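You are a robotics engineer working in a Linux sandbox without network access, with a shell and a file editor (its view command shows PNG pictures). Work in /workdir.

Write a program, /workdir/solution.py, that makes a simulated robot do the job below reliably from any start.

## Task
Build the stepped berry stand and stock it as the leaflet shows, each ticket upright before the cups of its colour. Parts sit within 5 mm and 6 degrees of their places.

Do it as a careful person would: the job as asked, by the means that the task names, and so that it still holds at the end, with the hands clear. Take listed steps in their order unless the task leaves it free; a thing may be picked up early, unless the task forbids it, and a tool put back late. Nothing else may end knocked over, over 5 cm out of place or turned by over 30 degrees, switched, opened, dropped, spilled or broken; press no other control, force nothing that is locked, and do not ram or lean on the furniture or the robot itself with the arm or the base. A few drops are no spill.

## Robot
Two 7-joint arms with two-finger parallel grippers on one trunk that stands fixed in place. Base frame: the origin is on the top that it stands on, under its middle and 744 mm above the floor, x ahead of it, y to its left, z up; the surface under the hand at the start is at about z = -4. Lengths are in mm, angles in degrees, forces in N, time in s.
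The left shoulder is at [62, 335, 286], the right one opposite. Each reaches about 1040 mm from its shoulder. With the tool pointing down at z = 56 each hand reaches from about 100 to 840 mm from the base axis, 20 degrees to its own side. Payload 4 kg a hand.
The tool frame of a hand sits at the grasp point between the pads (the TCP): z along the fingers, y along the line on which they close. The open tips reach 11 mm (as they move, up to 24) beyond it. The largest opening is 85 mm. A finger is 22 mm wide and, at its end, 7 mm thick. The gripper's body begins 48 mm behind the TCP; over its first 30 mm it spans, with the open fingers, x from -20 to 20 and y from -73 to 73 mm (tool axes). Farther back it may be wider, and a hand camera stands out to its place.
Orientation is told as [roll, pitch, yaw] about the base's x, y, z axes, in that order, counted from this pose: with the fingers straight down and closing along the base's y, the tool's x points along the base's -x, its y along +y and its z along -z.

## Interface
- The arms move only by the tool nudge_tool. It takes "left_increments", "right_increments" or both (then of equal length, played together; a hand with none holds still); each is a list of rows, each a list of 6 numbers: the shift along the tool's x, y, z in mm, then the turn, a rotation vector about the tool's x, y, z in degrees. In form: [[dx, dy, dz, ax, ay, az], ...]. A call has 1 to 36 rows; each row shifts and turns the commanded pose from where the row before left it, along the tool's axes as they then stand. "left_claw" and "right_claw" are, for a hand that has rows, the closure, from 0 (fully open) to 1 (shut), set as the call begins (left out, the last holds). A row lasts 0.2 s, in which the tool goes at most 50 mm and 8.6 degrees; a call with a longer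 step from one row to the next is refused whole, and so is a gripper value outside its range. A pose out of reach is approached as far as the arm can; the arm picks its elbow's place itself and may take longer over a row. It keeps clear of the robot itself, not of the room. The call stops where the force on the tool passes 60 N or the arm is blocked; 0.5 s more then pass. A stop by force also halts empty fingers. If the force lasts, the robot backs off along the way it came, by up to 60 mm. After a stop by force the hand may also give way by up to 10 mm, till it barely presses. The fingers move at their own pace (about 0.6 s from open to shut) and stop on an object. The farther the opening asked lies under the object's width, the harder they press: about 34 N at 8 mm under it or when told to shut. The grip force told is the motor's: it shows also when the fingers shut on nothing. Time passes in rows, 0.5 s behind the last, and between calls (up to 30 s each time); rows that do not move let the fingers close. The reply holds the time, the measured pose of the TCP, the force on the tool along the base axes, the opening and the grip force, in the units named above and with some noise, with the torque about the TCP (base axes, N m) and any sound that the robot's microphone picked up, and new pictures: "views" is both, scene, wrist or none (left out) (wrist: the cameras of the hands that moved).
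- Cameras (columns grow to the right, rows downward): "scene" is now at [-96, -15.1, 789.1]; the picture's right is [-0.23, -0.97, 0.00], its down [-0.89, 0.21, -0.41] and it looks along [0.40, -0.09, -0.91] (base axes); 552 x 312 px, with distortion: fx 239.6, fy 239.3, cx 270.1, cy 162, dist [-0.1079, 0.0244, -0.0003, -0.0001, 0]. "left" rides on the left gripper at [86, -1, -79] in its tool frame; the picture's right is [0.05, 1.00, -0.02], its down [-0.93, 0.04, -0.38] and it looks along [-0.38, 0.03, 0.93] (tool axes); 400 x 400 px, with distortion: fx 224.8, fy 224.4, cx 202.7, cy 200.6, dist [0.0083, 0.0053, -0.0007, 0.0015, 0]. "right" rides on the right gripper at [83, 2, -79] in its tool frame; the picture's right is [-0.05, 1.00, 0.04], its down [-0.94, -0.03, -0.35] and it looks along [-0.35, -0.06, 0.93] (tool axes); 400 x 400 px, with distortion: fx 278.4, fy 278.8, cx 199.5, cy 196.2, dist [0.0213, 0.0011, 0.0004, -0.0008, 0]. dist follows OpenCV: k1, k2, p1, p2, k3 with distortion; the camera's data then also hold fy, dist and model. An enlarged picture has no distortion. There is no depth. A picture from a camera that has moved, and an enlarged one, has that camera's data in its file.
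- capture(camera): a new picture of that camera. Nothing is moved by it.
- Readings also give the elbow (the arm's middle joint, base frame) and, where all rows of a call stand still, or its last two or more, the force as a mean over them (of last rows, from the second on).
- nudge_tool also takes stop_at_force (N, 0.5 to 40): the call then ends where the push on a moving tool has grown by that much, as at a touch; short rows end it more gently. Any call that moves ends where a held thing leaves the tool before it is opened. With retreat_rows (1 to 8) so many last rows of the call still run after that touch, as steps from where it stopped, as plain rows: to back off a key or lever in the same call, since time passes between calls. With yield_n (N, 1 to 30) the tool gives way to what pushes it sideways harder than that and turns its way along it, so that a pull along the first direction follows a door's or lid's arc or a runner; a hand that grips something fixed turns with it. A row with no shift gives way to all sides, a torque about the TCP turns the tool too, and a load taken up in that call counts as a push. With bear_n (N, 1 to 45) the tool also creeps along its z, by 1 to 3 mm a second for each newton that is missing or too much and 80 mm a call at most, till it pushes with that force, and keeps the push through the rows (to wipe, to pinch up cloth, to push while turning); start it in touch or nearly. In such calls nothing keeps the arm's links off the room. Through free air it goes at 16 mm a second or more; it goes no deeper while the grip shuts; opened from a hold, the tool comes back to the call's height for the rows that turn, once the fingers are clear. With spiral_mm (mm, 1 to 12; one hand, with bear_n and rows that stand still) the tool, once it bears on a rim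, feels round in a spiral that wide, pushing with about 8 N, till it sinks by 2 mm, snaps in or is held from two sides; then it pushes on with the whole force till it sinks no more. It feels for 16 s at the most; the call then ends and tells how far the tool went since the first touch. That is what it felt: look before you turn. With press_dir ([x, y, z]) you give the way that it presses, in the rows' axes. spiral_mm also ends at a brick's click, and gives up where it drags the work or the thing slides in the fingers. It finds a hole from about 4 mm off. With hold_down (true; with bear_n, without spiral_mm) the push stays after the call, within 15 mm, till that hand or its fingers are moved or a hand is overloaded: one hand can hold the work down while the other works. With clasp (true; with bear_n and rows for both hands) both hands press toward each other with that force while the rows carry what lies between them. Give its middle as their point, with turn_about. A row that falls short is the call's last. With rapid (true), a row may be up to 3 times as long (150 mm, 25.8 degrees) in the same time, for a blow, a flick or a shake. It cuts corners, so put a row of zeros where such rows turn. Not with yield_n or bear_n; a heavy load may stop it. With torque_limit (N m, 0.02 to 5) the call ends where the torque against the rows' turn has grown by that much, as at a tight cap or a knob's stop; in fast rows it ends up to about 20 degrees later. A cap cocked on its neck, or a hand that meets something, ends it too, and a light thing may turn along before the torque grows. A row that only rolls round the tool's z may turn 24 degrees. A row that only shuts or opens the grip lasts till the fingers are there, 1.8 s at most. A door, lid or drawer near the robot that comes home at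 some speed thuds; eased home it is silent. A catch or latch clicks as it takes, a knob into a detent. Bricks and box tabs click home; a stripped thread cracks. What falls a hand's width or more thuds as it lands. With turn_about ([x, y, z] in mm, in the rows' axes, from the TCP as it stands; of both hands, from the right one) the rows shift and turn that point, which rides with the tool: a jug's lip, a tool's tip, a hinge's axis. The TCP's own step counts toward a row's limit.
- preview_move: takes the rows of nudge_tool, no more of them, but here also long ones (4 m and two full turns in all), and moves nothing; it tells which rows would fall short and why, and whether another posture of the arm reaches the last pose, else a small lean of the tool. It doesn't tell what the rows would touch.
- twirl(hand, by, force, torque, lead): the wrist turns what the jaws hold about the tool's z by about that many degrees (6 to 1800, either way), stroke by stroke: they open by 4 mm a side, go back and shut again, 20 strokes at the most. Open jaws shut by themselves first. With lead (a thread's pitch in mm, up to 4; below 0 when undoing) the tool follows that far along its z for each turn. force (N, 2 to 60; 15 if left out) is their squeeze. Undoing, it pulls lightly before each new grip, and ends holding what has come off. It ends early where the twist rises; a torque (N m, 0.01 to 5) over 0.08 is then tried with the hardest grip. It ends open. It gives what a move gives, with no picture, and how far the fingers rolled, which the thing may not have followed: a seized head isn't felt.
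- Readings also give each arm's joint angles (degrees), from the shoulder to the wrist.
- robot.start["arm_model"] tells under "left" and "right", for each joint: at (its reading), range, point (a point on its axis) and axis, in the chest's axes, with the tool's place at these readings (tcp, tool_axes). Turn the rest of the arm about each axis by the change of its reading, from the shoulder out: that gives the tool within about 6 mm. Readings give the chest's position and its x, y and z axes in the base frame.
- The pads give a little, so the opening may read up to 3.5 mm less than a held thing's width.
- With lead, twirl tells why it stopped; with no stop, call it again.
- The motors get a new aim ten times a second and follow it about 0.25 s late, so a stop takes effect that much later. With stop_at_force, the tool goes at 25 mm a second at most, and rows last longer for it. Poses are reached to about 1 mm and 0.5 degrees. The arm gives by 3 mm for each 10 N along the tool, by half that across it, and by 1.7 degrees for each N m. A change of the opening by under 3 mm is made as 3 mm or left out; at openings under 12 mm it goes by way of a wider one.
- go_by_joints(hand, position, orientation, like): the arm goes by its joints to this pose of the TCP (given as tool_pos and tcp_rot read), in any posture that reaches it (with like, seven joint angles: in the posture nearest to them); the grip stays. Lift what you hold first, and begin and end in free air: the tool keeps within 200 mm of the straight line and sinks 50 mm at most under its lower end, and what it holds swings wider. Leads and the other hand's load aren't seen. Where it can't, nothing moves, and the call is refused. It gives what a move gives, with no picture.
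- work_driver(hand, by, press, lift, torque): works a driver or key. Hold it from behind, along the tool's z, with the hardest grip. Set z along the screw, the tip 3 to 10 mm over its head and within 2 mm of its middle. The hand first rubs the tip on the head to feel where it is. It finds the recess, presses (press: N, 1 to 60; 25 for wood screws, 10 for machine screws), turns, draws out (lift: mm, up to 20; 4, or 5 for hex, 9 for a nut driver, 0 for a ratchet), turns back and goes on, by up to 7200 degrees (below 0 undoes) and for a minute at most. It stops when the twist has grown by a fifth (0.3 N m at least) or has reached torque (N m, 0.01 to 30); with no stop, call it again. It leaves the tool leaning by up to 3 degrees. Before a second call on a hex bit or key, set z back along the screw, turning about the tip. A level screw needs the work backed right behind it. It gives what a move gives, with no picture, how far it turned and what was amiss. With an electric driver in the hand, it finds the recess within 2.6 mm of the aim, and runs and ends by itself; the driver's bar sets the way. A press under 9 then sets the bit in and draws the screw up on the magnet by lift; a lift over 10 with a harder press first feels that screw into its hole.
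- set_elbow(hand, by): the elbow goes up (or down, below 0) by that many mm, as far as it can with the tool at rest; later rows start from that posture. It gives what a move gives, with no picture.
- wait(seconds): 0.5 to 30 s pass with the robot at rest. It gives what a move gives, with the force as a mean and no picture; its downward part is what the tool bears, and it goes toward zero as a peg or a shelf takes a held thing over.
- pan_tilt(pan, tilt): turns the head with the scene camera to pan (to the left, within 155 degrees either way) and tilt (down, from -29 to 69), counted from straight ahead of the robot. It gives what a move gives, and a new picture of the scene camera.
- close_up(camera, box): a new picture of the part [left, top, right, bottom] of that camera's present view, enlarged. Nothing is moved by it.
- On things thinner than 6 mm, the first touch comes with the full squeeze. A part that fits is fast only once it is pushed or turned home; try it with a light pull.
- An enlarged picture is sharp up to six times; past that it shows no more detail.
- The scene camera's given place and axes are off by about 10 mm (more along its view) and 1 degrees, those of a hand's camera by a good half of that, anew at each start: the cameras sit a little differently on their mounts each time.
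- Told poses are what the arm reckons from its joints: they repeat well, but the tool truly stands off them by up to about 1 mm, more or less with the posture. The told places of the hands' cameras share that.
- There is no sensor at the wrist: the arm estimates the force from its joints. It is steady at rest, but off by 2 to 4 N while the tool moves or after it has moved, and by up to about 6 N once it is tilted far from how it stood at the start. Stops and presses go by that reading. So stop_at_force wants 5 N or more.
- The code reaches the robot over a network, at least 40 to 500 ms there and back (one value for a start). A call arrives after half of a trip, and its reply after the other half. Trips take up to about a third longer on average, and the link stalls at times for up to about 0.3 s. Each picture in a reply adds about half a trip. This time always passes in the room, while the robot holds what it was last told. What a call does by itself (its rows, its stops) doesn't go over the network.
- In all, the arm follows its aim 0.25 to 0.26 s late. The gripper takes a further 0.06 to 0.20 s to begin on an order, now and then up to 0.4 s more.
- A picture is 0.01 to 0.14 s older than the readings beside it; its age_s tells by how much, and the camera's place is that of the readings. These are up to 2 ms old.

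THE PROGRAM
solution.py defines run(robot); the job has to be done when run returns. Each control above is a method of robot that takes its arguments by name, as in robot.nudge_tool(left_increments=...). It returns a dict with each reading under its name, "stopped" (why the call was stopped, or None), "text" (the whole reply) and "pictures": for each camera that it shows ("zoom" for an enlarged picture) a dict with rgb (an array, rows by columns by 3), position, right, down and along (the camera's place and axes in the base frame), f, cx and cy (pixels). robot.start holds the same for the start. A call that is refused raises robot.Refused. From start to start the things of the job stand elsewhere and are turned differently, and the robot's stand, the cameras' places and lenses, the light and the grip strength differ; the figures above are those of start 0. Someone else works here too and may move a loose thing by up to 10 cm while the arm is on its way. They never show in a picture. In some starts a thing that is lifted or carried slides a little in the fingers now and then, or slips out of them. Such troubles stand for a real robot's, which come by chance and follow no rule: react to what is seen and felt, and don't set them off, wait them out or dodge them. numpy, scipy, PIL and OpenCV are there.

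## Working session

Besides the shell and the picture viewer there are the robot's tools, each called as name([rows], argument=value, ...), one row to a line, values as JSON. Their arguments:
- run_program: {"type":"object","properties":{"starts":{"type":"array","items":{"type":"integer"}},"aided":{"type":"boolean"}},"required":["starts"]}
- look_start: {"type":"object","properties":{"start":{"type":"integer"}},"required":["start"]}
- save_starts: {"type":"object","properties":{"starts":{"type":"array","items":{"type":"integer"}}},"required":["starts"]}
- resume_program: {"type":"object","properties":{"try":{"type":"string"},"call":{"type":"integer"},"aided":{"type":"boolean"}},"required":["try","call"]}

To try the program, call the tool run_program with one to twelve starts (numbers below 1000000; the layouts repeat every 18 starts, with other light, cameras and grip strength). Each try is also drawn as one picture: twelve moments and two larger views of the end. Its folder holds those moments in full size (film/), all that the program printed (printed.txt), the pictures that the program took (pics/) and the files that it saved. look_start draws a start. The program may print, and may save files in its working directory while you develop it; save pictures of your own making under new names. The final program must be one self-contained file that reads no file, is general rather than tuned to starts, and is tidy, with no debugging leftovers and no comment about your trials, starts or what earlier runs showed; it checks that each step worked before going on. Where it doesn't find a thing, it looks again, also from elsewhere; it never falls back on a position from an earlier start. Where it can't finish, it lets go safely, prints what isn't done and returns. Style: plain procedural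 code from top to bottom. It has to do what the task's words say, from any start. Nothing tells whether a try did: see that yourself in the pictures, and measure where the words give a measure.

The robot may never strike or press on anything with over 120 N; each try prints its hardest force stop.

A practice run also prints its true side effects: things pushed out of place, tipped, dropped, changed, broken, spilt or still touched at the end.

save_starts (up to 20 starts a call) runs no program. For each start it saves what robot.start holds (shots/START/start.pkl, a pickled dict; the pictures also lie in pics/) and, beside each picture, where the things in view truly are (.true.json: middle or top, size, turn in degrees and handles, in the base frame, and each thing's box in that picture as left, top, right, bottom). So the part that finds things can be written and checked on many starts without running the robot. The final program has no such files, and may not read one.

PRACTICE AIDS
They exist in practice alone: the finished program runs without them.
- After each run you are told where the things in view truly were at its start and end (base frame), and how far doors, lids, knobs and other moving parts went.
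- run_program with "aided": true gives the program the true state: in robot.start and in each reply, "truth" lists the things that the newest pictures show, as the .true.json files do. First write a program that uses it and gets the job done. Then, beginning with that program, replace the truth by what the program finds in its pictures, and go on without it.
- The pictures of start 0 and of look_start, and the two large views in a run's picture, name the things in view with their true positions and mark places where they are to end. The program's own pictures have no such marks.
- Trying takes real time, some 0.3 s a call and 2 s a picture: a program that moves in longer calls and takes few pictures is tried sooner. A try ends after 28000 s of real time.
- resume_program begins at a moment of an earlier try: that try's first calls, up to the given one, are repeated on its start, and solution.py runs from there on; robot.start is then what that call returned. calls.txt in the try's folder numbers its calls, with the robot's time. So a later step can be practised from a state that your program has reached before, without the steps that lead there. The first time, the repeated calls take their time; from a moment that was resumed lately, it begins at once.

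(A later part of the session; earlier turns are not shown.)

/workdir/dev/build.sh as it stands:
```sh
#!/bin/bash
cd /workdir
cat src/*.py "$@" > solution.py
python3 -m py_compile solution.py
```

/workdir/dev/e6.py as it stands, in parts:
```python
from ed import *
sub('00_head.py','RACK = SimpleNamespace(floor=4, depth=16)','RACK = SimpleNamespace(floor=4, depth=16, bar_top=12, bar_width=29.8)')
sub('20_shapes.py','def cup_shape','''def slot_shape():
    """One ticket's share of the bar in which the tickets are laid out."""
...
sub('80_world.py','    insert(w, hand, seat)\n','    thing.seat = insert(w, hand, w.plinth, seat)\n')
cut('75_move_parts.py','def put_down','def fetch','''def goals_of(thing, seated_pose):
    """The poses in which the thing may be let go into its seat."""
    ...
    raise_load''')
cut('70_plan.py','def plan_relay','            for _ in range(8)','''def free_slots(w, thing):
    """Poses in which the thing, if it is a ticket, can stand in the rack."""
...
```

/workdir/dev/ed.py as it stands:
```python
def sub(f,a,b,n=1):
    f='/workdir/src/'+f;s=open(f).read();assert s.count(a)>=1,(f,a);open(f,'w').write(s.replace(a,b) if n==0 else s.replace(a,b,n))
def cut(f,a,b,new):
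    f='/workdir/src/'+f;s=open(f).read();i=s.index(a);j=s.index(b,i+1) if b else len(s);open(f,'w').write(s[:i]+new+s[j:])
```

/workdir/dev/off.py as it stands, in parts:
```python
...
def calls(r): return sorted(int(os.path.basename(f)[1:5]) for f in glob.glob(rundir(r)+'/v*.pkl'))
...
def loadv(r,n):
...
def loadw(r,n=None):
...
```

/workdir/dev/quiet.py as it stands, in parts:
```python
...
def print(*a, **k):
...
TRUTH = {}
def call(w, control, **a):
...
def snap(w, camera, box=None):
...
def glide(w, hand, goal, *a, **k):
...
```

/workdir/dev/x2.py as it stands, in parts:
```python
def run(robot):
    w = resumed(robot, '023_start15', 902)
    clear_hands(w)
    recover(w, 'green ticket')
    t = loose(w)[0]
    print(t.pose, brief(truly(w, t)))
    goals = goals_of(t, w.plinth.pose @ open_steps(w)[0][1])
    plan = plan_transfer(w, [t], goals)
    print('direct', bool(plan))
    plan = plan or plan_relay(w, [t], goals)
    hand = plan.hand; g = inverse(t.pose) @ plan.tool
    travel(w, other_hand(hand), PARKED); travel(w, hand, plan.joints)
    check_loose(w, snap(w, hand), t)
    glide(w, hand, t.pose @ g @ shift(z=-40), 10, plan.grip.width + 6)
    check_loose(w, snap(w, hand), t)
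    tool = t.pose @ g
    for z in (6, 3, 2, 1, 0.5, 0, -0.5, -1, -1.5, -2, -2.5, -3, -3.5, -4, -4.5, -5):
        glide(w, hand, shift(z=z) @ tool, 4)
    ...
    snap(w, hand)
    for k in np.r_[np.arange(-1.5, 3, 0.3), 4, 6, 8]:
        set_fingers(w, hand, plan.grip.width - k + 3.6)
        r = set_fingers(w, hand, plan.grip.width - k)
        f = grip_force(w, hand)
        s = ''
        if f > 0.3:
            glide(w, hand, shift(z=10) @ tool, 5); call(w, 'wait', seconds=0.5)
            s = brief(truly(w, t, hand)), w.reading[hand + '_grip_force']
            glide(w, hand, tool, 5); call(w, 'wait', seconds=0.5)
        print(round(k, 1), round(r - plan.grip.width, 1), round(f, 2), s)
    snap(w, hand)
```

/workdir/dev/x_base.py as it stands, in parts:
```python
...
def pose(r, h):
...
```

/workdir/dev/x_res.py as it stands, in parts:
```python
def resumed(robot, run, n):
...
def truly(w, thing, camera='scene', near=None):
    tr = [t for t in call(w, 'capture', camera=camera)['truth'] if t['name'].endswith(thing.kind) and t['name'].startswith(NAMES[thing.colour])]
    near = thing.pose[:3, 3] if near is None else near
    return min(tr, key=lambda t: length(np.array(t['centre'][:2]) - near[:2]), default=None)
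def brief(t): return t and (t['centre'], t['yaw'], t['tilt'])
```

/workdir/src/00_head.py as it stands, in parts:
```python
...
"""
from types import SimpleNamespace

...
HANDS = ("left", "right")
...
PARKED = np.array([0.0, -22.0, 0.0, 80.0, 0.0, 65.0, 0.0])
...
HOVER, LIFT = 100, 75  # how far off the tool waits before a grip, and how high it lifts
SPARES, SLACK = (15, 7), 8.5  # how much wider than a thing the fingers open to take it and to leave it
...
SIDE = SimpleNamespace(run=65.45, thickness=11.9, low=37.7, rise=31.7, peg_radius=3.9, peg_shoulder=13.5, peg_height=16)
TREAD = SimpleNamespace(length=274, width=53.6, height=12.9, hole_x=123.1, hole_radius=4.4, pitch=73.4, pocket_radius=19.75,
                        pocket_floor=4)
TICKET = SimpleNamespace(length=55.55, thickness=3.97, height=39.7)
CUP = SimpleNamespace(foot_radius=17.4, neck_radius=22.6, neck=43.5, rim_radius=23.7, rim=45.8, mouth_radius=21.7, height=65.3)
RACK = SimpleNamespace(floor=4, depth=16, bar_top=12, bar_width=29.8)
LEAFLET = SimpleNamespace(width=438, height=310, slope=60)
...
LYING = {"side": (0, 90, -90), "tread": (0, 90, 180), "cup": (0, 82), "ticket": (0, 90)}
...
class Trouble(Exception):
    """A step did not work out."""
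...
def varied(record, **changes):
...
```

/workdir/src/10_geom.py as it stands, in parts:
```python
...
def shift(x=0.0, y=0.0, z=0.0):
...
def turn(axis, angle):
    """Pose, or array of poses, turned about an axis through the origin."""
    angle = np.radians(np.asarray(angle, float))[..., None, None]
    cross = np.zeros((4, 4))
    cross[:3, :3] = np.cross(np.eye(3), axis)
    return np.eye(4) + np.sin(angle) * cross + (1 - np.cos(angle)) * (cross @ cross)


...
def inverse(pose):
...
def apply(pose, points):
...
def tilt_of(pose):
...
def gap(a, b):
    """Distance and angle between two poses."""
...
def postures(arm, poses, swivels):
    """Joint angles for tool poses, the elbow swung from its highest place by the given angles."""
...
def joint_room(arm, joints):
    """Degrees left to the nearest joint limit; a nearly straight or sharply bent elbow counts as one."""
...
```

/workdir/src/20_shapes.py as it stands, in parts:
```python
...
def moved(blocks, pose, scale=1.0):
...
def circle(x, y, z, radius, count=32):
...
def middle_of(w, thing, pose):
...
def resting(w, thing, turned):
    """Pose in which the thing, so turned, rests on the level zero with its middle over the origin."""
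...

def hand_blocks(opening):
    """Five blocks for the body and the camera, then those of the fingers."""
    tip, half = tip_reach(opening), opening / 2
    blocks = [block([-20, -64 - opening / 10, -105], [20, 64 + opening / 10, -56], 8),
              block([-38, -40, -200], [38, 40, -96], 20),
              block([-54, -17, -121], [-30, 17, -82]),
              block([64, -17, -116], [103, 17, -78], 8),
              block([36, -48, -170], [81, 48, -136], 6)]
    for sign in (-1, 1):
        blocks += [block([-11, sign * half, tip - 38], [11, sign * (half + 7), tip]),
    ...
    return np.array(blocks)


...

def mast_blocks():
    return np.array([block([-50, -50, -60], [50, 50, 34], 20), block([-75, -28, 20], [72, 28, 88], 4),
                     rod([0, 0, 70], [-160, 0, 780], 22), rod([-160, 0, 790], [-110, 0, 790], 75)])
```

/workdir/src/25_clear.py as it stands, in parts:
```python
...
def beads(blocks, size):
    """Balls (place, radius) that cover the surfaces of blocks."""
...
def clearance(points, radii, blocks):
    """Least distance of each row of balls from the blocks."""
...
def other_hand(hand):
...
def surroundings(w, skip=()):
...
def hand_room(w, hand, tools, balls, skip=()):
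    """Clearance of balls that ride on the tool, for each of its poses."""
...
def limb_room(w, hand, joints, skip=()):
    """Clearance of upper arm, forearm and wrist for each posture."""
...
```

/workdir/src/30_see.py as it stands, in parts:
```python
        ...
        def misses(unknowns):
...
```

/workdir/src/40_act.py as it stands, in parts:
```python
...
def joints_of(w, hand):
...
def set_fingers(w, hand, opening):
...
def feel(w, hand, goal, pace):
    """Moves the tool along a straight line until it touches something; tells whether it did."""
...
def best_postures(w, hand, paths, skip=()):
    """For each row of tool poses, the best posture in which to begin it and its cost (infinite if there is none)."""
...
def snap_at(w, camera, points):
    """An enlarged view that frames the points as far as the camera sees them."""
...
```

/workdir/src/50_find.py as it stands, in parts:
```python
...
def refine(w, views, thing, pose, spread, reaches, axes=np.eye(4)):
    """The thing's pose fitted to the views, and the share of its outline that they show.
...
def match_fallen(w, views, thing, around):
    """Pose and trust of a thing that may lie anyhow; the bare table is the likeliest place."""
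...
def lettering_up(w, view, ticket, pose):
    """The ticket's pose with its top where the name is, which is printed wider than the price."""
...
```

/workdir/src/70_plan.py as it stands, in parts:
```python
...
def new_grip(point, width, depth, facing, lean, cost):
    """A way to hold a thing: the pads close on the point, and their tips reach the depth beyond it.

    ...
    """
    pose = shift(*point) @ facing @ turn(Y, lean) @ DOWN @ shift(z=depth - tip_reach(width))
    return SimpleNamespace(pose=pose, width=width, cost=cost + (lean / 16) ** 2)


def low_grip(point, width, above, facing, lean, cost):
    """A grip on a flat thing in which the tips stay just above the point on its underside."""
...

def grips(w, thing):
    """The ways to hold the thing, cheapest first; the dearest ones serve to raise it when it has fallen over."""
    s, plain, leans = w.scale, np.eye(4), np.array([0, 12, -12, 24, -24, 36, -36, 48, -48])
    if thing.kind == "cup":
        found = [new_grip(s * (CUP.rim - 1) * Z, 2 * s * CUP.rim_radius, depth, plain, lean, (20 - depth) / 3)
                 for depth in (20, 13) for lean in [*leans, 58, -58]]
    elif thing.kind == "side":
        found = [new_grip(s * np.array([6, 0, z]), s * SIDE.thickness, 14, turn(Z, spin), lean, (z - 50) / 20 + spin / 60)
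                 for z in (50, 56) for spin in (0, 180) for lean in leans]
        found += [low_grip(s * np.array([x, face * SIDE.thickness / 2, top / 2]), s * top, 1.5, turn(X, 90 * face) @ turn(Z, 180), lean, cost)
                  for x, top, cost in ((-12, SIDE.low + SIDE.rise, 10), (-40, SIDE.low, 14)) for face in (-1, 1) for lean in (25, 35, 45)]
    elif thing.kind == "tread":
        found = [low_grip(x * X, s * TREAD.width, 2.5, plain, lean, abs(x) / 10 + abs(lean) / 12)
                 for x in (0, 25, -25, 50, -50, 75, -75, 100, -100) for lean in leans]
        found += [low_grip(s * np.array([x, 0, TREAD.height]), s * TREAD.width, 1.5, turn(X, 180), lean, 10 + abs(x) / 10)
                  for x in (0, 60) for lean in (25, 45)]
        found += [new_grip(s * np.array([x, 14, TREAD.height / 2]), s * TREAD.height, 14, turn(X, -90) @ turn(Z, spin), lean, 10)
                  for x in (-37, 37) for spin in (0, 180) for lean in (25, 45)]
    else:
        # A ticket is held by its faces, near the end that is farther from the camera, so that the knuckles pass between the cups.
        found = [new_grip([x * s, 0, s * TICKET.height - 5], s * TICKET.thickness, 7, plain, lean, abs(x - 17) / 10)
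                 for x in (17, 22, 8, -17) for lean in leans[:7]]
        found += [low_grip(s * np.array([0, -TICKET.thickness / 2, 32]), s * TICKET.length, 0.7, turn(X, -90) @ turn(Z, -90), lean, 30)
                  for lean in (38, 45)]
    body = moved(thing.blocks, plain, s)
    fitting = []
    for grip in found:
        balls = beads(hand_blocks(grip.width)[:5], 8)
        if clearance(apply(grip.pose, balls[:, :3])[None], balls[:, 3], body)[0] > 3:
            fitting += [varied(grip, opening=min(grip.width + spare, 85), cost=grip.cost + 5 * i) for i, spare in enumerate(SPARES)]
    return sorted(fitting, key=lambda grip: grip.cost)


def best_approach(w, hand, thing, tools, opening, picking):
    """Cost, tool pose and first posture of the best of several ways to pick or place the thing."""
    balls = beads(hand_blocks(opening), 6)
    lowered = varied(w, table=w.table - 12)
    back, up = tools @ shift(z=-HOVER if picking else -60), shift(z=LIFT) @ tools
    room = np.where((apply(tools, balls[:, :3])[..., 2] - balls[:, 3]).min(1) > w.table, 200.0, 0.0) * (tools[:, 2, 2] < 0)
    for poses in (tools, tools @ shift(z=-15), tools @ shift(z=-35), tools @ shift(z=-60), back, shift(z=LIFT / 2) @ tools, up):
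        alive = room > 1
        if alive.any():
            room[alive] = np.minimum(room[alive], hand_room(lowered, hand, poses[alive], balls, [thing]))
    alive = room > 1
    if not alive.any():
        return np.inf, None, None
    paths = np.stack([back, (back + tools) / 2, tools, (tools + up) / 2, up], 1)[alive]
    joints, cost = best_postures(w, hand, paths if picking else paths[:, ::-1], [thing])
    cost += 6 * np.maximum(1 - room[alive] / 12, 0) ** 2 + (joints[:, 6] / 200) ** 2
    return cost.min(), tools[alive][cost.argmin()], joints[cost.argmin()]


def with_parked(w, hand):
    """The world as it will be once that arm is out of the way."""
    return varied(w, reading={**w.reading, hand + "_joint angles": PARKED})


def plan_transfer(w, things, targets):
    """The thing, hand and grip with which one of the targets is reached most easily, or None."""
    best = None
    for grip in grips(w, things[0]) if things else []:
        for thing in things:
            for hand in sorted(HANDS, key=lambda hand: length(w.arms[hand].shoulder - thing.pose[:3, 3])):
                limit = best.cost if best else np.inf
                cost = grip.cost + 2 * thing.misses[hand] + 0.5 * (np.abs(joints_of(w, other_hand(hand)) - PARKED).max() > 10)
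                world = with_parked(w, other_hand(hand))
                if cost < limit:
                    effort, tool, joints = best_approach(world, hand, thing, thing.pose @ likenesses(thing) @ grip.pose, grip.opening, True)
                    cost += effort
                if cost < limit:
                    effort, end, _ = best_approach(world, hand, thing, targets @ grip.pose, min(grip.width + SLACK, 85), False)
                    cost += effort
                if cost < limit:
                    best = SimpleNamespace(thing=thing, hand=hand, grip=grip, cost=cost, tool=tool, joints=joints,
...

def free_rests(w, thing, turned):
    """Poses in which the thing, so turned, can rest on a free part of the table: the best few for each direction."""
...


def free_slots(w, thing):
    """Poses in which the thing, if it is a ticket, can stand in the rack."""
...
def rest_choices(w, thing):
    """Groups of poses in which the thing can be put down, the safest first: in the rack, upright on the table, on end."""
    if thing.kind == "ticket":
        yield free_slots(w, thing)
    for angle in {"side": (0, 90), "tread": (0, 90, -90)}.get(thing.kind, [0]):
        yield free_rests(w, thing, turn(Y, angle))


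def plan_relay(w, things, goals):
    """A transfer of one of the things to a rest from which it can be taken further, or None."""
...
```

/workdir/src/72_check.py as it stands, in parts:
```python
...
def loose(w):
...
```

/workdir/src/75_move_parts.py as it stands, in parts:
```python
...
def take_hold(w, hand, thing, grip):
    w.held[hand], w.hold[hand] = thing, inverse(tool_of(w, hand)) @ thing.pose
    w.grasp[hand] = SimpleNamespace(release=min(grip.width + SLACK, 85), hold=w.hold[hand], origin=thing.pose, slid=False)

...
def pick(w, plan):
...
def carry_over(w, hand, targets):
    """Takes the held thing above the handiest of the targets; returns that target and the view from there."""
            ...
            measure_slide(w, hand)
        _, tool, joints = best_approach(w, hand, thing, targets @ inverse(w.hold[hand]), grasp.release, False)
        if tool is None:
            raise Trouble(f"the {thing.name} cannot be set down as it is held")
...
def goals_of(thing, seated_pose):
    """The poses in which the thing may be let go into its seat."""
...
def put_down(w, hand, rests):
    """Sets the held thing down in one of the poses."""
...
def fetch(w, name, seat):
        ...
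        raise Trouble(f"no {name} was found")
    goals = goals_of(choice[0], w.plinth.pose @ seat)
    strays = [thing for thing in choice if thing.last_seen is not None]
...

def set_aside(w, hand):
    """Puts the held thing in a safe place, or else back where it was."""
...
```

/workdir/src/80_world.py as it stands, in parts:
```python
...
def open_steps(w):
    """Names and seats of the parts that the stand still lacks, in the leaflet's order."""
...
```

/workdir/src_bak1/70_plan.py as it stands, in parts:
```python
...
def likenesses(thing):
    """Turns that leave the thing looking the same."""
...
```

```bash
cd /workdir/dev && cat > e7.py <<'E'
from ed import *
sub('00_head.py','bar_width=29.8','bar_width=35.8')
cut('70_plan.py','def grips','    body = moved','''def grips(w, thing):
    """The ways to hold the thing, cheapest first; the dearest ones serve when it has fallen over."""
    s, plain, leans = w.scale, np.eye(4), np.array([0, 12, -12, 24, -24, 36, -36, 48, -48])
    spins = turn(Z, [0, 180])
    if thing.kind == "cup":
        found = [new_grip(s * (CUP.rim - 1) * Z, 2 * s * CUP.rim_radius, depth, plain, lean, (20 - depth) / 3)
                 for depth in (20, 13) for lean in [*leans, 58, -58, 68, -68, 82, -82]]
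    elif thing.kind == "side":
        found = [new_grip(s * np.array([6, 0, z]), s * SIDE.thickness, 14, spin, lean, (z - 50) / 20 + 3 * i)
                 for z in (50, 56) for i, spin in enumerate(spins) for lean in leans]
        found += [low_grip(s * np.array([x, face * SIDE.thickness / 2, top / 2]), s * top, 1.5, turn(X, 90 * face) @ spin, lean, cost)
                  for x, top, cost in ((-12, SIDE.low + SIDE.rise, 10), (-40, SIDE.low, 14))
                  for face in (-1, 1) for spin in spins for lean in leans]
    elif thing.kind == "tread":
        found = [low_grip(x * X, s * TREAD.width, 2.5, plain, lean, abs(x) / 10 + abs(lean) / 12)
                 for x in (0, 25, -25, 50, -50, 75, -75, 100, -100) for lean in leans]
        found += [low_grip(s * np.array([x, 0, TREAD.height]), s * TREAD.width, 1.5, turn(X, 180), lean, 10 + abs(x) / 10)
                  for x in (0, 60) for lean in (0, 25, 45)]
        found += [new_grip(s * np.array([x, 14, TREAD.height / 2]), s * TREAD.height, 14, turn(X, -90) @ spin, lean, 10)
                  for x in (-37, 37) for spin in spins for lean in (0, 25, 45)]
    else:
        # A ticket is held by its faces, near the end that is farther from the camera, so that the knuckles pass between the cups.
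        found = [new_grip([x * s, 0, s * TICKET.height - 5], s * TICKET.thickness, 7, plain, lean, abs(x - 17) / 10)
                 for x in (17, 22, 8, -17) for lean in leans]
        flat, underside = turn(X, -90), -s * TICKET.thickness / 2
        found += [low_grip(np.array([0, underside, 27 * s]), s * TICKET.length, 0.7, flat @ turn(Z, -90) @ spin, lean, 30)
                  for spin in spins for lean in [*leans, 60]]
        found += [low_grip(np.array([0, underside, s * TICKET.height / 2]), s * TICKET.height, 0.7, flat @ spin, 0, 32)
                  for spin in spins]
''')
sub('70_plan.py','''the safest first: in the rack, upright on the table, on end."""''','''the safest first: in the rack, upright, on end, as it lies."""''')
sub('70_plan.py','''        yield free_rests(w, thing, turn(Y, angle))
''','''        yield free_rests(w, thing, turn(Y, angle))
    lying = np.concatenate([turn(X, tilt) @ likenesses(thing) for tilt in LYING[thing.kind]])
    yield free_rests(w, thing, lying[np.argmax(lying[:, 2, :3] @ thing.pose[2, :3])])
''')
E
python3 e7.py; cd .. && dev/build.sh dev/quiet.py dev/x_res.py dev/x2.py && cd dev && cat > s5.py <<'E'
from off import *
r='025_start15';ns=calls(r)
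w,v=loadv(r,ns[-1])
views=[loadv(r,n)[1] for n in ns[-3:]]
t=loose(w)[0]; mid=middle_of(w,t,t.pose); t.pose=None
t.pose=lettering_up(w,views[0],t,match_fallen(w,views,t,(mid,80))[0])
goals=goals_of(t,w.plinth.pose@open_steps(w)[0][1])
def chainplan(w,t,goals):
    t0=time.time();out=[]
    for i in range(4):
        d=plan_transfer(w,[t],goals);p=d or plan_relay(w,[t],goals)
        if not p: out.append('FAIL');break
        out.append('%s w%d %d>%d %s'%(p.hand[0],p.grip.width,180-tilt_of(p.tool),180-tilt_of(p.target@p.grip.pose),'seat' if d else 'slot' if any(gap(p.target,s)[0]<1 for s in free_slots(w,t)) else 't%d'%tilt_of(p.target)))
        if d: break
        t.pose=p.target
    return out,round(time.time()-t0)
print(chainplan(w,t,goals))
t.pose=t.rack;print(chainplan(w,t,goals))
rng=np.random.default_rng(1)
for i in range(40):
    t.pose=shift(rng.uniform(150,560),rng.uniform(-600,100),w.table)@turn(Z,rng.uniform(0,360))@resting(w,t,turn(X,90))
    b=beads(moved(t.blocks,t.pose,w.scale),4);c=clearance(b[None,:,:3],b[:,3],surroundings(w,[t])[1:])[0]
    if 0<c<90: print(t.pose[:2,3].round(),round(c),chainplan(w,t,goals))
E
python3 s5.py
```

```text
Still running in the background as job /tmp/bash_jobs.1000/61fa50e19fb1 (pid 7602).
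```

```bash
kill -- -$(cat /tmp/bash_jobs.1000/61fa50e19fb1/pid); cd /workdir/dev; sed -i 's/range(40)/range(0)/' s5.py; timeout 400 python3 -u -m cProfile -s cumtime s5.py | head -36 | cut -c1-140
```

```text
(['r w60 24>65 t0', 'l w4 11>11 seat'], 19)
(['r w4 0>0 t0', 'l w4 11>11 seat'], 77)
         146521515 function calls (146504960 primitive calls) in 96.263 seconds

   Ordered by: cumulative time

   ncalls  tottime  percall  cumtime  percall filename:lineno(function)
    431/1    0.003    0.000   96.264   96.264 {built-in method builtins.exec}
        1    0.000    0.000   96.264   96.264 s5.py:1(<module>)
        2    0.000    0.000   95.551   47.776 s5.py:8(chainplan)
       21    0.063    0.003   95.409    4.543 solution.py:1357(plan_transfer)
     3066    0.266    0.000   92.951    0.030 solution.py:1333(best_approach)
        2    0.000    0.000   73.767   36.884 solution.py:1410(plan_relay)
    12376    0.109    0.000   50.777    0.004 solution.py:500(hand_room)
     1701    0.260    0.000   33.323    0.020 solution.py:778(best_postures)
    16357    0.255    0.000   32.993    0.002 solution.py:433(arm_blocks)
   755186    7.102    0.000   24.320    0.000 numeric.py:1556(cross)
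    20641    1.644    0.000   22.336    0.001 solution.py:413(hand_blocks)
   469000    4.339    0.000   21.116    0.000 solution.py:79(turn)
     3981    0.106    0.000   18.432    0.005 solution.py:507(limb_room)
    21580    5.888    0.000   17.394    0.001 solution.py:462(clearance)
    41365    3.234    0.000   17.366    0.000 solution.py:146(chain)
  2277501    4.184    0.000   15.710    0.000 numeric.py:1482(moveaxis)
   130871    1.116    0.000   15.644    0.000 solution.py:227(rod)
  1106471   10.164    0.000   14.610    0.000 _index_tricks_impl.py:344(__getitem__)
     5682    0.709    0.000   13.549    0.002 solution.py:174(follow)
   460019    2.450    0.000    9.812    0.000 solution.py:233(moved)
  2806533    9.792    0.000    9.792    0.000 {method 'reduce' of 'numpy.ufunc' objects}
  4555034    6.239    0.000    9.705    0.000 numeric.py:1420(normalize_axis_tuple)
   399989    1.944    0.000    8.309    0.000 solution.py:221(block)
    16359    0.077    0.000    7.356    0.000 solution.py:491(surroundings)
  1004289    0.646    0.000    7.344    0.000 solution.py:109(length)
    16383    0.439    0.000    6.674    0.000 solution.py:486(part_blocks)
  1004289    2.806    0.000    6.604    0.000 _linalg.py:2623(norm)
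     4286    1.212    0.000    5.612    0.001 solution.py:448(beads)
   245018    0.095    0.000    5.021    0.000 {method 'max' of 'numpy.ndarray' objects}
```

```bash
cd /workdir && cat > dev/x1.py <<'E'
def run(robot):
    w = resumed(robot, '023_start15', 873)
    t = [t for t in loose(w)][0]
    plan = plan_transfer(w, [t], free_rests(w, t, np.eye(4)))
    pick(w, plan); hand = plan.hand
    rest, view = carry_over(w, hand, plan.target[None])
    tool = rest @ inverse(w.hold[hand])
    glide(w, hand, shift(z=20) @ tool, 8)
    for z, first, pause in ((-1.5, 7.6, 3), (-1.5, 12.8, 3), (-1.5, 5.8, 3), (-0.5, 7.6, 3)):
        out = []
        for rep in range(8):
            glide(w, hand, shift(z=4) @ tool, 4)
            feel(w, hand, shift(z=z) @ tool, 2.5)
            s = ''
            for o in (first, 18):
                r = set_fingers(w, hand, o)
                s += '%d' % truly(w, t, hand)['tilt']
                call(w, 'wait', seconds=pause)
                s += ',%d;' % truly(w, t, hand)['tilt']
            out.append(s)
            set_fingers(w, hand, 0)
        print(z, first, out)
E
dev/build.sh dev/quiet.py dev/x_res.py dev/x1.py
```

```text
(no output)
```

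resume_program(try="023_start15", call=873, aided=true)

```text
start 15: the program crashed; ended at 1229 s after 23 calls; force stops 0; side effects: bs ticket2 is still touched; picture: runs/026_start15/film.png
truly, at the start (base frame, mm): grooved plinth middle [346.0, -192.0, 13.0], turned -89.0 degrees; stepped side middle [474.0, 135.0, 62.0], turned 92.0 degrees; stepped side middle [528.0, 137.0, 62.0], turned 92.0 degrees; cup tread middle [146.0, -17.0, 1.0], turned -108.0 degrees; cup tread middle [305.0, 157.0, 1.0], turned -89.0 degrees; cup tread middle [402.0, 154.0, 1.0], turned 90.0 degrees; cranberry cup middle [655.0, -604.0, 30.0], turned 153.0 degrees; cranberry cup middle [142.0, -213.0, 30.0], turned 13.0 degrees; cranberry cup middle [355.0, -397.0, 30.0], turned -104.0 degrees; cranberry ticket middle [476.0, -503.0, 20.0], turned -90.0 degrees; blueberry cup middle [345.0, -668.0, 30.0], turned -108.0 degrees; blueberry cup middle [254.0, -447.0, 30.0], turned 9.0 degrees; blueberry ticket middle [476.0, -423.0, 20.0], turned 90.0 degrees; gooseberry cup middle [550.0, -336.0, 30.0], turned -43.0 degrees; gooseberry cup middle [324.0, -522.0, 30.0], turned -164.0 degrees; gooseberry ticket middle [476.0, -583.0, 20.0], turned 90.0 degrees
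truly, at the end (base frame, mm): grooved plinth middle [346.0, -192.0, 13.0], turned -89.0 degrees; stepped side middle [360.0, -326.0, 62.0], turned 1.0 degrees; stepped side middle [357.0, -58.0, 62.0], turned 1.0 degrees; cup tread middle [359.0, -191.0, 80.0], turned -90.0 degrees; cup tread middle [287.0, -193.0, 46.0], turned -90.0 degrees; cup tread middle [430.0, -192.0, 115.0], turned 90.0 degrees; cranberry cup middle [287.0, -112.0, 79.0], turned -96.0 degrees; cranberry cup middle [429.0, -112.0, 148.0], turned -57.0 degrees; cranberry cup middle [358.0, -112.0, 113.0], turned -33.0 degrees; cranberry ticket middle [228.0, -113.0, 40.0], turned -89.0 degrees; blueberry cup middle [429.0, -192.0, 148.0], turned 139.0 degrees; blueberry cup middle [287.0, -192.0, 79.0], turned -58.0 degrees; blueberry cup middle [359.0, -191.0, 113.0], turned 9.0 degrees; blueberry ticket middle [229.0, -193.0, 40.0], turned -90.0 degrees; gooseberry cup middle [432.0, -272.0, 148.0], turned 118.0 degrees; gooseberry cup middle [358.0, -272.0, 113.0], turned -24.0 degrees
Traceback (most recent call last):
  File "solution.py", line 2093, in run
    s += '%d' % truly(w, t, hand)['tilt']
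                ~~~~~~~~~~~~~~~~~^^^^^^^^
TypeError: 'NoneType' object is not subscriptable
```

```bash
cd /workdir && tail -4 runs/026_start15/log.txt; grep "ticket.*cost" runs/023_start*/log.txt | cut -c10-90 | head -22
```

```text
  loose [0.09 0.14 0.02 0.06] 1.0
  grip 0.1 57.5
  board 0.97 0.97  held [-0.05  0.29  0.01 -0.06 -0.    0.05] 4.4 56.9
  board 0.97 0.97  held [ 0.06 -0.52  0.01 -0.02  0.    0.1 ] 4.4 57.2
start13/log.txt:red ticket right cost 4.6 lean 24 [ 491.75 -314.68   -1.24]
start13/log.txt:blue ticket right cost 5.2 lean 12 [ 492.28 -245.7    -1.26]
start13/log.txt:green ticket right cost 5.3 lean 12 [ 491.45 -387.57   -1.27]
start14/log.txt:red ticket right cost 5.0 lean 12 [ 428.16 -235.73    3.38]
start14/log.txt:blue ticket right cost 4.8 lean 12 [ 435.48 -163.57    3.4 ]
start14/log.txt:green ticket right cost 4.3 lean 24 [ 418.94 -307.97    3.36]
start15/log.txt:red ticket right cost 3.9 lean 24 [ 474.58 -501.69   -1.96]
start15/log.txt:blue ticket right cost 7.0 lean 24 [ 476.41 -422.54   -1.94]
start15/log.txt:green ticket right cost 0.1 lean 0 [ 475.52 -583.16   -1.94]
start15/log.txt:green ticket left cost 4.2 lean 12 [360.    90.    -5.96]
start15/log.txt:green ticket left cost 38.5 lean 31 [321.9  113.83  -4.99]
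start15/log.txt:green ticket right cost 38.2 lean 31 [322.22 114.36  -5.36]
start15/log.txt:green ticket right cost 40.2 lean 31 [323.07 113.76  -5.69]
start15/log.txt:green ticket left cost 40.5 lean 31 [322.77 113.86  -6.06]
start15/log.txt:green ticket right cost 42.3 lean 31 [322.24 114.54  -6.37]
start15/log.txt:green ticket left cost 42.5 lean 32 [320.74 115.45  -6.05]
start15/log.txt:green ticket right cost 44.4 lean 32 [321.08 115.23  -6.36]
start15/log.txt:green ticket left cost 44.5 lean 32 [321.56 116.05  -6.6 ]
start15/log.txt:green ticket left cost 46.5 lean 32 [320.75 117.24  -6.79]
start4/log.txt:red ticket right cost 4.6 lean 24 [ 508.14 -313.61   -3.9 ]
start4/log.txt:blue ticket right cost 4.5 lean 12 [ 498.09 -236.8    -3.88]
start4/log.txt:green ticket right cost 5.2 lean 12 [ 518.28 -390.2    -3.89]
```

```bash
cd /workdir && python3 - <<'E'
s=open('dev/x_res.py').read()
s=s.replace("""    tr = [t for t in call(w, 'capture', camera=camera)['truth'] if""","""    near = thing.pose[:3, 3] if near is None else near
    snap_at(w, camera, near + np.vstack([circle(0, 0, z, 25) for z in (0, 40)]))
    tr = [t for t in TRUTH['last'] if""")
open('dev/x_res.py','w').write(s)
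E
dev/build.sh dev/quiet.py dev/x_res.py dev/x1.py
```

```text
(no output)
```

resume_program(try="023_start15", call=873, aided=true)

```text
start 15: the program crashed; ended at 1229 s after 23 calls; force stops 0; side effects: the hand isn't clear of bs ticket2; picture: runs/027_start15/film.png
truly, at the start (base frame, mm): grooved plinth middle [346.0, -192.0, 13.0], turned -89.0 degrees; stepped side middle [474.0, 135.0, 62.0], turned 92.0 degrees; stepped side middle [528.0, 137.0, 62.0], turned 92.0 degrees; cup tread middle [146.0, -17.0, 1.0], turned -108.0 degrees; cup tread middle [305.0, 157.0, 1.0], turned -89.0 degrees; cup tread middle [402.0, 154.0, 1.0], turned 90.0 degrees; cranberry cup middle [655.0, -604.0, 30.0], turned 153.0 degrees; cranberry cup middle [142.0, -213.0, 30.0], turned 13.0 degrees; cranberry cup middle [355.0, -397.0, 30.0], turned -104.0 degrees; cranberry ticket middle [476.0, -503.0, 20.0], turned -90.0 degrees; blueberry cup middle [345.0, -668.0, 30.0], turned -108.0 degrees; blueberry cup middle [254.0, -447.0, 30.0], turned 9.0 degrees; blueberry ticket middle [476.0, -423.0, 20.0], turned 90.0 degrees; gooseberry cup middle [550.0, -336.0, 30.0], turned -43.0 degrees; gooseberry cup middle [324.0, -522.0, 30.0], turned -164.0 degrees; gooseberry ticket middle [476.0, -583.0, 20.0], turned 90.0 degrees
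truly, at the end (base frame, mm): grooved plinth middle [346.0, -192.0, 13.0], turned -89.0 degrees; stepped side middle [360.0, -326.0, 62.0], turned 1.0 degrees; stepped side middle [357.0, -58.0, 62.0], turned 1.0 degrees; cup tread middle [359.0, -191.0, 80.0], turned -90.0 degrees; cup tread middle [287.0, -193.0, 46.0], turned -90.0 degrees; cup tread middle [430.0, -192.0, 115.0], turned 90.0 degrees; cranberry cup middle [287.0, -112.0, 79.0], turned -96.0 degrees; cranberry cup middle [429.0, -112.0, 148.0], turned -57.0 degrees; cranberry cup middle [358.0, -112.0, 113.0], turned -33.0 degrees; cranberry ticket middle [228.0, -113.0, 40.0], turned -89.0 degrees; blueberry cup middle [429.0, -192.0, 148.0], turned 139.0 degrees; blueberry cup middle [287.0, -192.0, 79.0], turned -58.0 degrees; blueberry cup middle [359.0, -191.0, 113.0], turned 9.0 degrees; blueberry ticket middle [229.0, -193.0, 40.0], turned -90.0 degrees; gooseberry cup middle [432.0, -272.0, 148.0], turned 118.0 degrees; gooseberry cup middle [358.0, -272.0, 113.0], turned -24.0 degrees
Traceback (most recent call last):
  File "solution.py", line 2095, in run
    s += '%d' % truly(w, t, hand)['tilt']
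                ~~~~~~~~~~~~~~~~~^^^^^^^^
TypeError: 'NoneType' object is not subscriptable
```

```bash
cd /workdir && tail -4 runs/027_start15/log.txt
```

```text
  loose [-0.17  0.28  0.01 -0.07] 1.0
  grip 0.1 57.0
  board 0.99 1.0  held [-0.04  0.54  0.    0.06 -0.   -0.01] 4.4 56.9
  board 1.0 1.0  held [-0.01 -0.39 -0.01 -0.06 -0.    0.04] 4.4 56.7
```

```bash
cd /workdir && python3 - <<'E'
s=open('dev/x1.py').read()
s=s.replace("truly(w, t, hand)['tilt']","lean()").replace("    for z, first, pause in","""    def lean():
        v = snap(w, hand)
        p = max((refine(w, [v], t, rest @ turn(X, a), [2, 2, .3, 4, .1, 2], [6, 5, 3, 2, 2]) for a in (0, -5, 5, -9, 9)), key=lambda r: r[1])[0]
        return round(apply(inverse(rest) @ p, 42 * Z)[1])
    for z, first, pause in""")
open('dev/x1.py','w').write(s)
E
dev/build.sh dev/quiet.py dev/x_res.py dev/x1.py
```

```text
(no output)
```

resume_program(try="023_start15", call=873, aided=true)

```text
start 15: the program ran to its end; ended at 1685 s after 371 calls; force stops 0; side effects: bs ticket2 is still touched; picture: runs/028_start15/film.png
truly, at the start (base frame, mm): grooved plinth middle [346.0, -192.0, 13.0], turned -89.0 degrees; stepped side middle [474.0, 135.0, 62.0], turned 92.0 degrees; stepped side middle [528.0, 137.0, 62.0], turned 92.0 degrees; cup tread middle [146.0, -17.0, 1.0], turned -108.0 degrees; cup tread middle [305.0, 157.0, 1.0], turned -89.0 degrees; cup tread middle [402.0, 154.0, 1.0], turned 90.0 degrees; cranberry cup middle [655.0, -604.0, 30.0], turned 153.0 degrees; cranberry cup middle [142.0, -213.0, 30.0], turned 13.0 degrees; cranberry cup middle [355.0, -397.0, 30.0], turned -104.0 degrees; cranberry ticket middle [476.0, -503.0, 20.0], turned -90.0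 degrees; blueberry cup middle [345.0, -668.0, 30.0], turned -108.0 degrees; blueberry cup middle [254.0, -447.0, 30.0], turned 9.0 degrees; blueberry ticket middle [476.0, -423.0, 20.0], turned 90.0 degrees; gooseberry cup middle [550.0, -336.0, 30.0], turned -43.0 degrees; gooseberry cup middle [324.0, -522.0, 30.0], turned -164.0 degrees; gooseberry ticket middle [476.0, -583.0, 20.0], turned 90.0 degrees
truly, at the end (base frame, mm): grooved plinth middle [346.0, -192.0, 13.0], turned -89.0 degrees; stepped side middle [360.0, -326.0, 62.0], turned 1.0 degrees; stepped side middle [357.0, -58.0, 62.0], turned 1.0 degrees; cup tread middle [359.0, -191.0, 80.0], turned -90.0 degrees; cup tread middle [287.0, -193.0, 46.0], turned -90.0 degrees; cup tread middle [430.0, -192.0, 115.0], turned 90.0 degrees; cranberry cup middle [287.0, -112.0, 79.0], turned -96.0 degrees; cranberry cup middle [429.0, -112.0, 148.0], turned -57.0 degrees; cranberry cup middle [358.0, -112.0, 113.0], turned -33.0 degrees; cranberry ticket middle [228.0, -113.0, 40.0], turned -89.0 degrees; blueberry cup middle [429.0, -192.0, 148.0], turned 139.0 degrees; blueberry cup middle [287.0, -192.0, 79.0], turned -58.0 degrees; blueberry cup middle [359.0, -191.0, 113.0], turned 9.0 degrees; blueberry ticket middle [229.0, -193.0, 40.0], turned -90.0 degrees; gooseberry cup middle [432.0, -272.0, 148.0], turned 118.0 degrees; gooseberry cup middle [358.0, -272.0, 113.0], turned -24.0 degrees
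```

```bash
cd /workdir && tail -4 runs/028_start15/log.txt
```

```text
-1.5 7.6 ['1,1;1,1;', '-1,-2;-7,-7;', '0,-1;-1,-1;', '3,0;7,7;', '0,0;0,0;', '1,2;1,1;', '0,0;0,0;', '0,0;0,0;']
-1.5 12.8 ['-4,-4;-7,-7;', '-4,-4;-6,-7;', '0,1;1,1;', '0,0;0,0;', '0,0;0,0;', '0,0;0,0;', '1,0;0,0;', '0,0;0,0;']
-1.5 5.8 ['0,-1;7,6;', '1,1;1,1;', '-1,1;-7,-7;', '-1,-1;-1,-1;', '-1,0;-6,-6;', '1,0;2,1;', '0,0;0,0;', '0,0;0,0;']
-0.5 7.6 ['3,-1;0,1;', '1,1;0,0;', '0,0;0,0;', '-2,-1;-6,-6;', '-1,3;7,7;', '0,0;0,0;', '0,0;0,0;', '0,0;0,0;']
```

```bash
cd /workdir/dev && cat > s6.py <<'E'
from off import *
w=loadw('023_start15',873)
t=loose(w)[0]
goals=goals_of(t,w.plinth.pose@open_steps(w)[0][1])
print(w.arms['right'].limits.T, w.arms['right'].links)
h='right';W=with_parked(w,'left');arm=w.arms[h]
sw=np.array([0, 14, -14, 28, -28, 44, -44, 60, -60, 80, -80])
for g in grips(w,t):
    if g.width>20 or g.opening<15: continue
    for tool in goals@g.pose:
        balls=beads(hand_blocks(g.width+8.5),6)
        room=[hand_room(varied(W,table=w.table-12),h,(tool@shift(z=-z))[None],balls,[t])[0].round() for z in (0,15,35,60)]
        if min(room)<1: continue
        j,ok=postures(arm,np.repeat(tool[None],11,0),sw)
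        sl=joint_room(arm,j);lr=limb_room(W,h,j,[t]);i=np.argmax(np.minimum(sl,lr-9))
        print(g.pose[0,3].round(),tool[:3,2],min(room),j[i].round(),sl[i].round(),lr[i].round())
E
python3 s6.py
```

```text
[[-175. -126. -175.    2. -175. -117. -175.]
 [ 175.  126.  175.  145.  175.  117.  175.]] [420.75 314.41 309.5 ]
22.0 [-0.    0.21 -0.98] 2.0 [-61.  52. -88. 152.  70.  44.   6.] -16.0 53.0
22.0 [ 0.   -0.21 -0.98] 2.0 [-11.  55. -85. 144.  63.  70. 147.] -8.0 70.0
27.0 [-0.    0.21 -0.98] 5.0 [-63.  52. -87. 152.  70.  44.   9.] -16.0 54.0
27.0 [ 0.   -0.21 -0.98] 5.0 [-10.  55. -85. 143.  63.  70. 147.] -7.0 69.0
25.0 [-0.    0.41 -0.91] 7.0 [-77.  56. -81. 150.  63.  36.  34.] -14.0 59.0
25.0 [ 0.   -0.41 -0.91] 4.0 [  2.  75. -93. 137.  60.  96. 132.] -1.0 58.0
31.0 [-0.    0.41 -0.91] 11.0 [-78.  56. -81. 150.  62.  36.  37.] -14.0 60.0
16.0 [-0.    0.41 -0.91] 1.0 [-74.  56. -81. 151.  65.  34.  29.] -15.0 57.0
16.0 [ 0.   -0.41 -0.91] 1.0 [  1.  74. -93. 138.  60.  96. 132.] -2.0 58.0
-22.0 [ 0.   -0.21 -0.98] 2.0 [-11.  55. -85. 144.  63.  70. -33.] -8.0 70.0
-22.0 [-0.    0.21 -0.98] 2.0 [ -61.   52.  -88.  152.   70.   44. -174.] -16.0 54.0
28.0 [-0.    0.59 -0.81] 10.0 [-87.  63. -73. 146.  49.  34.  63.] -10.0 37.0
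34.0 [-0.    0.59 -0.81] 10.0 [-88.  63. -73. 145.  48.  35.  65.] -9.0 36.0
-25.0 [ 0.   -0.41 -0.91] 4.0 [  2.  75. -93. 137.  60.  96. -48.] -1.0 58.0
-25.0 [-0.    0.41 -0.91] 7.0 [ -77.   56.  -81.  150.   63.   36. -146.] -14.0 59.0
19.0 [-0.    0.59 -0.81] 6.0 [-86.  78. -87. 147.  62.  49.  41.] -11.0 -1.0
-28.0 [-0.    0.59 -0.81] 10.0 [ -87.   63.  -73.  146.   49.   34. -117.] -10.0 37.0
31.0 [-0.    0.74 -0.67] 9.0 [-93.  71. -66. 140.  36.  39.  87.] -4.0 14.0
36.0 [-0.    0.74 -0.67] 9.0 [-94.  71. -66. 139.  35.  40.  89.] -3.0 15.0
21.0 [-0.    0.74 -0.67] 9.0 [-91.  71. -66. 141.  37.  36.  85.] -5.0 14.0
-31.0 [-0.    0.74 -0.67] 9.0 [-93.  71. -66. 140.  36.  39. -93.] -4.0 14.0
```

```bash
cd /workdir/dev && cat > e8.py <<'E'
from ed import *
sub('00_head.py','from types import','from functools import cache\nfrom types import')
sub('10_geom.py','''    cross = np.zeros((4, 4))
    cross[:3, :3] = np.cross(np.eye(3), axis)
''','''    x, y, z = axis
    cross = np.array([[0, -z, y, 0], [z, 0, -x, 0], [-y, x, 0, 0], [0, 0, 0, 0]])
''')
sub('20_shapes.py','def hand_blocks','@cache\ndef hand_blocks')
sub('20_shapes.py','def mast_blocks','@cache\ndef mast_blocks')
cut('70_plan.py','    body = moved','def best_approach','''    body, fitting = moved(thing.blocks, plain, s), []
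    for grip in found:
        balls = beads(hand_blocks(grip.width)[:5], 8)
        if clearance(apply(grip.pose, balls[:, :3])[None], balls[:, 3], body)[0] > 3:
            fitting += [varied(grip, hand=hand, opening=min(grip.width + spare, 85), cost=grip.cost + 5 * i)
                        for i, spare in enumerate(SPARES) for hand in HANDS]
    return sorted(fitting, key=lambda grip: grip.cost)


''')
sub('70_plan.py','SimpleNamespace(pose=pose, width=width, cost','SimpleNamespace(pose=pose, width=width, release=min(width + SLACK, 85), cost')
sub('75_move_parts.py','release=min(grip.width + SLACK, 85)','release=grip.release')
cut('70_plan.py','def best_approach','def free_rests','''def best_approach(w, hand, thing, tools, opening, picking):
    """Cost, tool pose and first posture of the best of several ways to pick or place the thing, the other arm being parked."""
    w = varied(w, reading={**w.reading, other_hand(hand) + "_joint angles": PARKED})
    balls, lowered = beads(hand_blocks(opening), 6), varied(w, table=w.table - 12)
    back, up = tools @ shift(z=-HOVER if picking else -60), shift(z=LIFT) @ tools
    room = np.where((apply(tools, balls[:, :3])[..., 2] - balls[:, 3]).min(1) > w.table, 200.0, 0.0) * (tools[:, 2, 2] < 0)
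    for poses in (tools, tools @ shift(z=-15), tools @ shift(z=-35), tools @ shift(z=-60), back, shift(z=LIFT / 2) @ tools, up):
        alive = room > 1
        if alive.any():
            room[alive] = np.minimum(room[alive], hand_room(lowered, hand, poses[alive], balls, [thing]))
    alive = room > 1
    if not alive.any():
        return np.inf, None, None
    paths = np.stack([back, (back + tools) / 2, tools, (tools + up) / 2, up], 1)[alive]
    joints, cost = best_postures(w, hand, paths if picking else paths[:, ::-1], [thing])
    cost += 6 * np.maximum(1 - room[alive] / 12, 0) ** 2 + (joints[:, 6] / 200) ** 2
    return cost.min(), tools[alive][cost.argmin()], joints[cost.argmin()]


def best_pick(w, thing, grip):
    return best_approach(w, grip.hand, thing, thing.pose @ likenesses(thing) @ grip.pose, grip.opening, True)


def best_place(w, thing, grip, targets):
    return best_approach(w, grip.hand, thing, targets @ grip.pose, grip.release, False)


def plan_transfer(w, things, options, targets):
    """The thing and the grip with which one of the targets is reached most easily, or None."""
    best = None
    for grip in options:
        for thing in things:
            limit = best.cost if best else np.inf
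            cost = grip.cost + 2 * thing.misses[grip.hand] + 0.5 * (np.abs(joints_of(w, other_hand(grip.hand)) - PARKED).max() > 10)
            if cost < limit:
                effort, tool, joints = best_pick(w, thing, grip)
                cost += effort
            if cost < limit:
                effort, end, _ = best_place(w, thing, grip, targets)
                cost += effort
            if cost < limit:
                best = SimpleNamespace(thing=thing, hand=grip.hand, grip=grip, cost=cost, tool=tool, joints=joints,
                                       target=end @ inverse(grip.pose))
    return best


''')
sub('70_plan.py','''        yield free_slots(w, thing)
''','''        yield free_slots(w, thing)
        yield np.reshape([side.rack @ shift(x) @ turn(X, lean) @ likenesses(thing) for side in w.things for x in (-60, 0, 60)
                          for lean in (-12, 12) if side.kind == "side" and side.rack is not None], (-1, 4, 4))
''')
sub('70_plan.py','in the rack, upright, on end','in a rack, upright, on end')
cut('70_plan.py','def plan_relay',None,'''def plan_relay(w, thing, options, goals):
    """A transfer of the thing to a rest from which it can be taken to a goal or at least to a safer rest; or None."""
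    without = varied(w, things=[other for other in w.things if other is not thing])
    first = [grip for grip in options if best_pick(w, thing, grip)[0] < np.inf]
    final = [grip for grip in options if best_place(w, thing, grip, goals)[0] < np.inf]
    stages = [(final, goals)]
    for rests in rest_choices(w, thing) if first and final else ():
        untried = rests
        for _ in range(8):
            plan = len(untried) and plan_transfer(w, [thing], first, untried)
            if not plan:
                break
            if any(plan_transfer(without, [varied(thing, pose=plan.target)], *stage) for stage in stages):
                return plan
            untried = untried[[max(gap(rest, plan.target)) > 20 for rest in untried]]
        if len(untried) and tilt_of(thing.pose) > 20:
            stages.append(([grip for grip in options if best_place(w, thing, grip, untried[:12])[0] < np.inf], untried))
    return None


''')
cut('75_move_parts.py','    goals = goals_of(choice[0]','def set_aside','''    goals, options = goals_of(choice[0], w.plinth.pose @ seat), grips(w, choice[0])
    strays = [thing for thing in choice if thing.last_seen is not None]
    for _ in range(4):
        for things in (strays, choice):
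            plan = direct = plan_transfer(w, things, options, goals)
            for thing in things:
                plan = plan or plan_relay(w, thing, options, goals)
            if plan:
                break
        if not plan:
            break
        pick(w, plan)
        if direct:
            return plan.hand
        put_down(w, plan.hand, plan.target[None])
    raise Trouble(f"no {name} can be taken to its seat")


''')
sub('75_move_parts.py','''        _, tool, joints = best_approach(w, hand, thing, targets @ inverse(w.hold[hand]), grasp.release, False)
        if tool is None:''','''        cost, tool, joints = best_approach(w, hand, thing, targets @ inverse(w.hold[hand]), grasp.release, False)
        if cost == np.inf:''')
E
python3 e8.py; cd .. && dev/build.sh dev/quiet.py dev/x_res.py && python3 dev/lint.py | grep undef; cd dev; cat >> off.py <<'E'
def chainplan(w,t,goals):
    t0=time.time();out=[];G=grips(w,t)
    for i in range(4):
        d=plan_transfer(w,[t],G,goals);p=d or plan_relay(w,t,G,goals)
        if not p: out.append('FAIL');break
        out.append('%s w%d %d>%d %s'%(p.hand[0],p.grip.width,round(180-tilt_of(p.tool)),round(180-tilt_of(p.target@p.grip.pose)),'seat' if d else 'slot' if any(gap(p.target,s)[0]<1 for s in free_slots(w,t)) else 't%d'%round(tilt_of(p.target))))
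        if d: break
        t.pose=p.target
    return ' | '.join(out),round(time.time()-t0)
E
cat > s5.py <<'E'
from off import *
w=loadw('023_start15',873)
t=loose(w)[0]
goals=goals_of(t,w.plinth.pose@open_steps(w)[0][1])
print(chainplan(w,t,goals))
rng=np.random.default_rng(1)
for i in range(40):
    t.pose=shift(rng.uniform(150,560),rng.uniform(-600,100),w.table)@turn(Z,rng.uniform(0,360))@resting(w,t,turn(X,90))
    b=beads(moved(t.blocks,t.pose,w.scale),4);c=clearance(b[None,:,:3],b[:,3],surroundings(w,[t])[1:])[0]
    if 0<c<90: print(t.pose[:2,3].round(),round(c),chainplan(w,t,goals))
E
timeout 500 python3 -u s5.py
```

```text
('r w4 0>12 t12 | l w4 17>12 seat', 12)
[ 525. -409.] 10 ('r w60 12>66 t12 | l w4 17>12 seat', 12)
[ 169. -102.] 19 ('r w60 24>54 t12 | l w4 17>12 seat', 11)
[ 264. -416.] 38 ('r w60 24>24 t90 | r w60 24>54 t12 | l w4 17>12 seat', 53)
[ 552. -122.] 19 ('r w60 12>66 t12 | l w4 17>12 seat', 14)
[ 383. -541.] 58 ('r w60 0>0 t90 | r w60 12>66 t12 | l w4 17>12 seat', 55)
[ 159. -259.] 19 ('FAIL', 3)
[ 419. -402.] 29 ('r w60 12>66 t12 | l w4 17>12 seat', 13)
[ 542. -525.] 25 ('r w60 12>66 t12 | l w4 17>12 seat', 14)
[ 533. -330.] 8 ('r w43 0>0 t90 | r w60 12>66 t12 | l w4 17>12 seat', 50)
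[ 175. -102.] 16 ('l w43 0>0 t90 | r w60 24>54 t12 | l w4 17>12 seat', 54)
[ 534. -146.] 6 ('r w60 12>12 t90 | r w60 12>66 t12 | l w4 17>12 seat', 51)
[ 528. -431.] 22 ('r w60 12>12 t90 | r w60 12>66 t12 | l w4 17>12 seat', 57)
[ 210. -417.] 40 ('r w60 36>36 t90 | r w60 12>66 t12 | l w4 17>12 seat', 52)
```

```bash
cd /workdir && sed -i 's/plan_transfer(w, \[t\], goals)/plan_transfer(w, [t], grips(w, t), goals)/; s/plan_relay(w, \[t\], goals)/plan_relay(w, t, grips(w, t), goals); print(plan.grip.width, 180 - tilt_of(plan.tool))/; s/s = brief(truly(w, t, hand)), /s = /' dev/x2.py && dev/build.sh dev/quiet.py dev/x_res.py dev/x2.py
```

```text
(no output)
```

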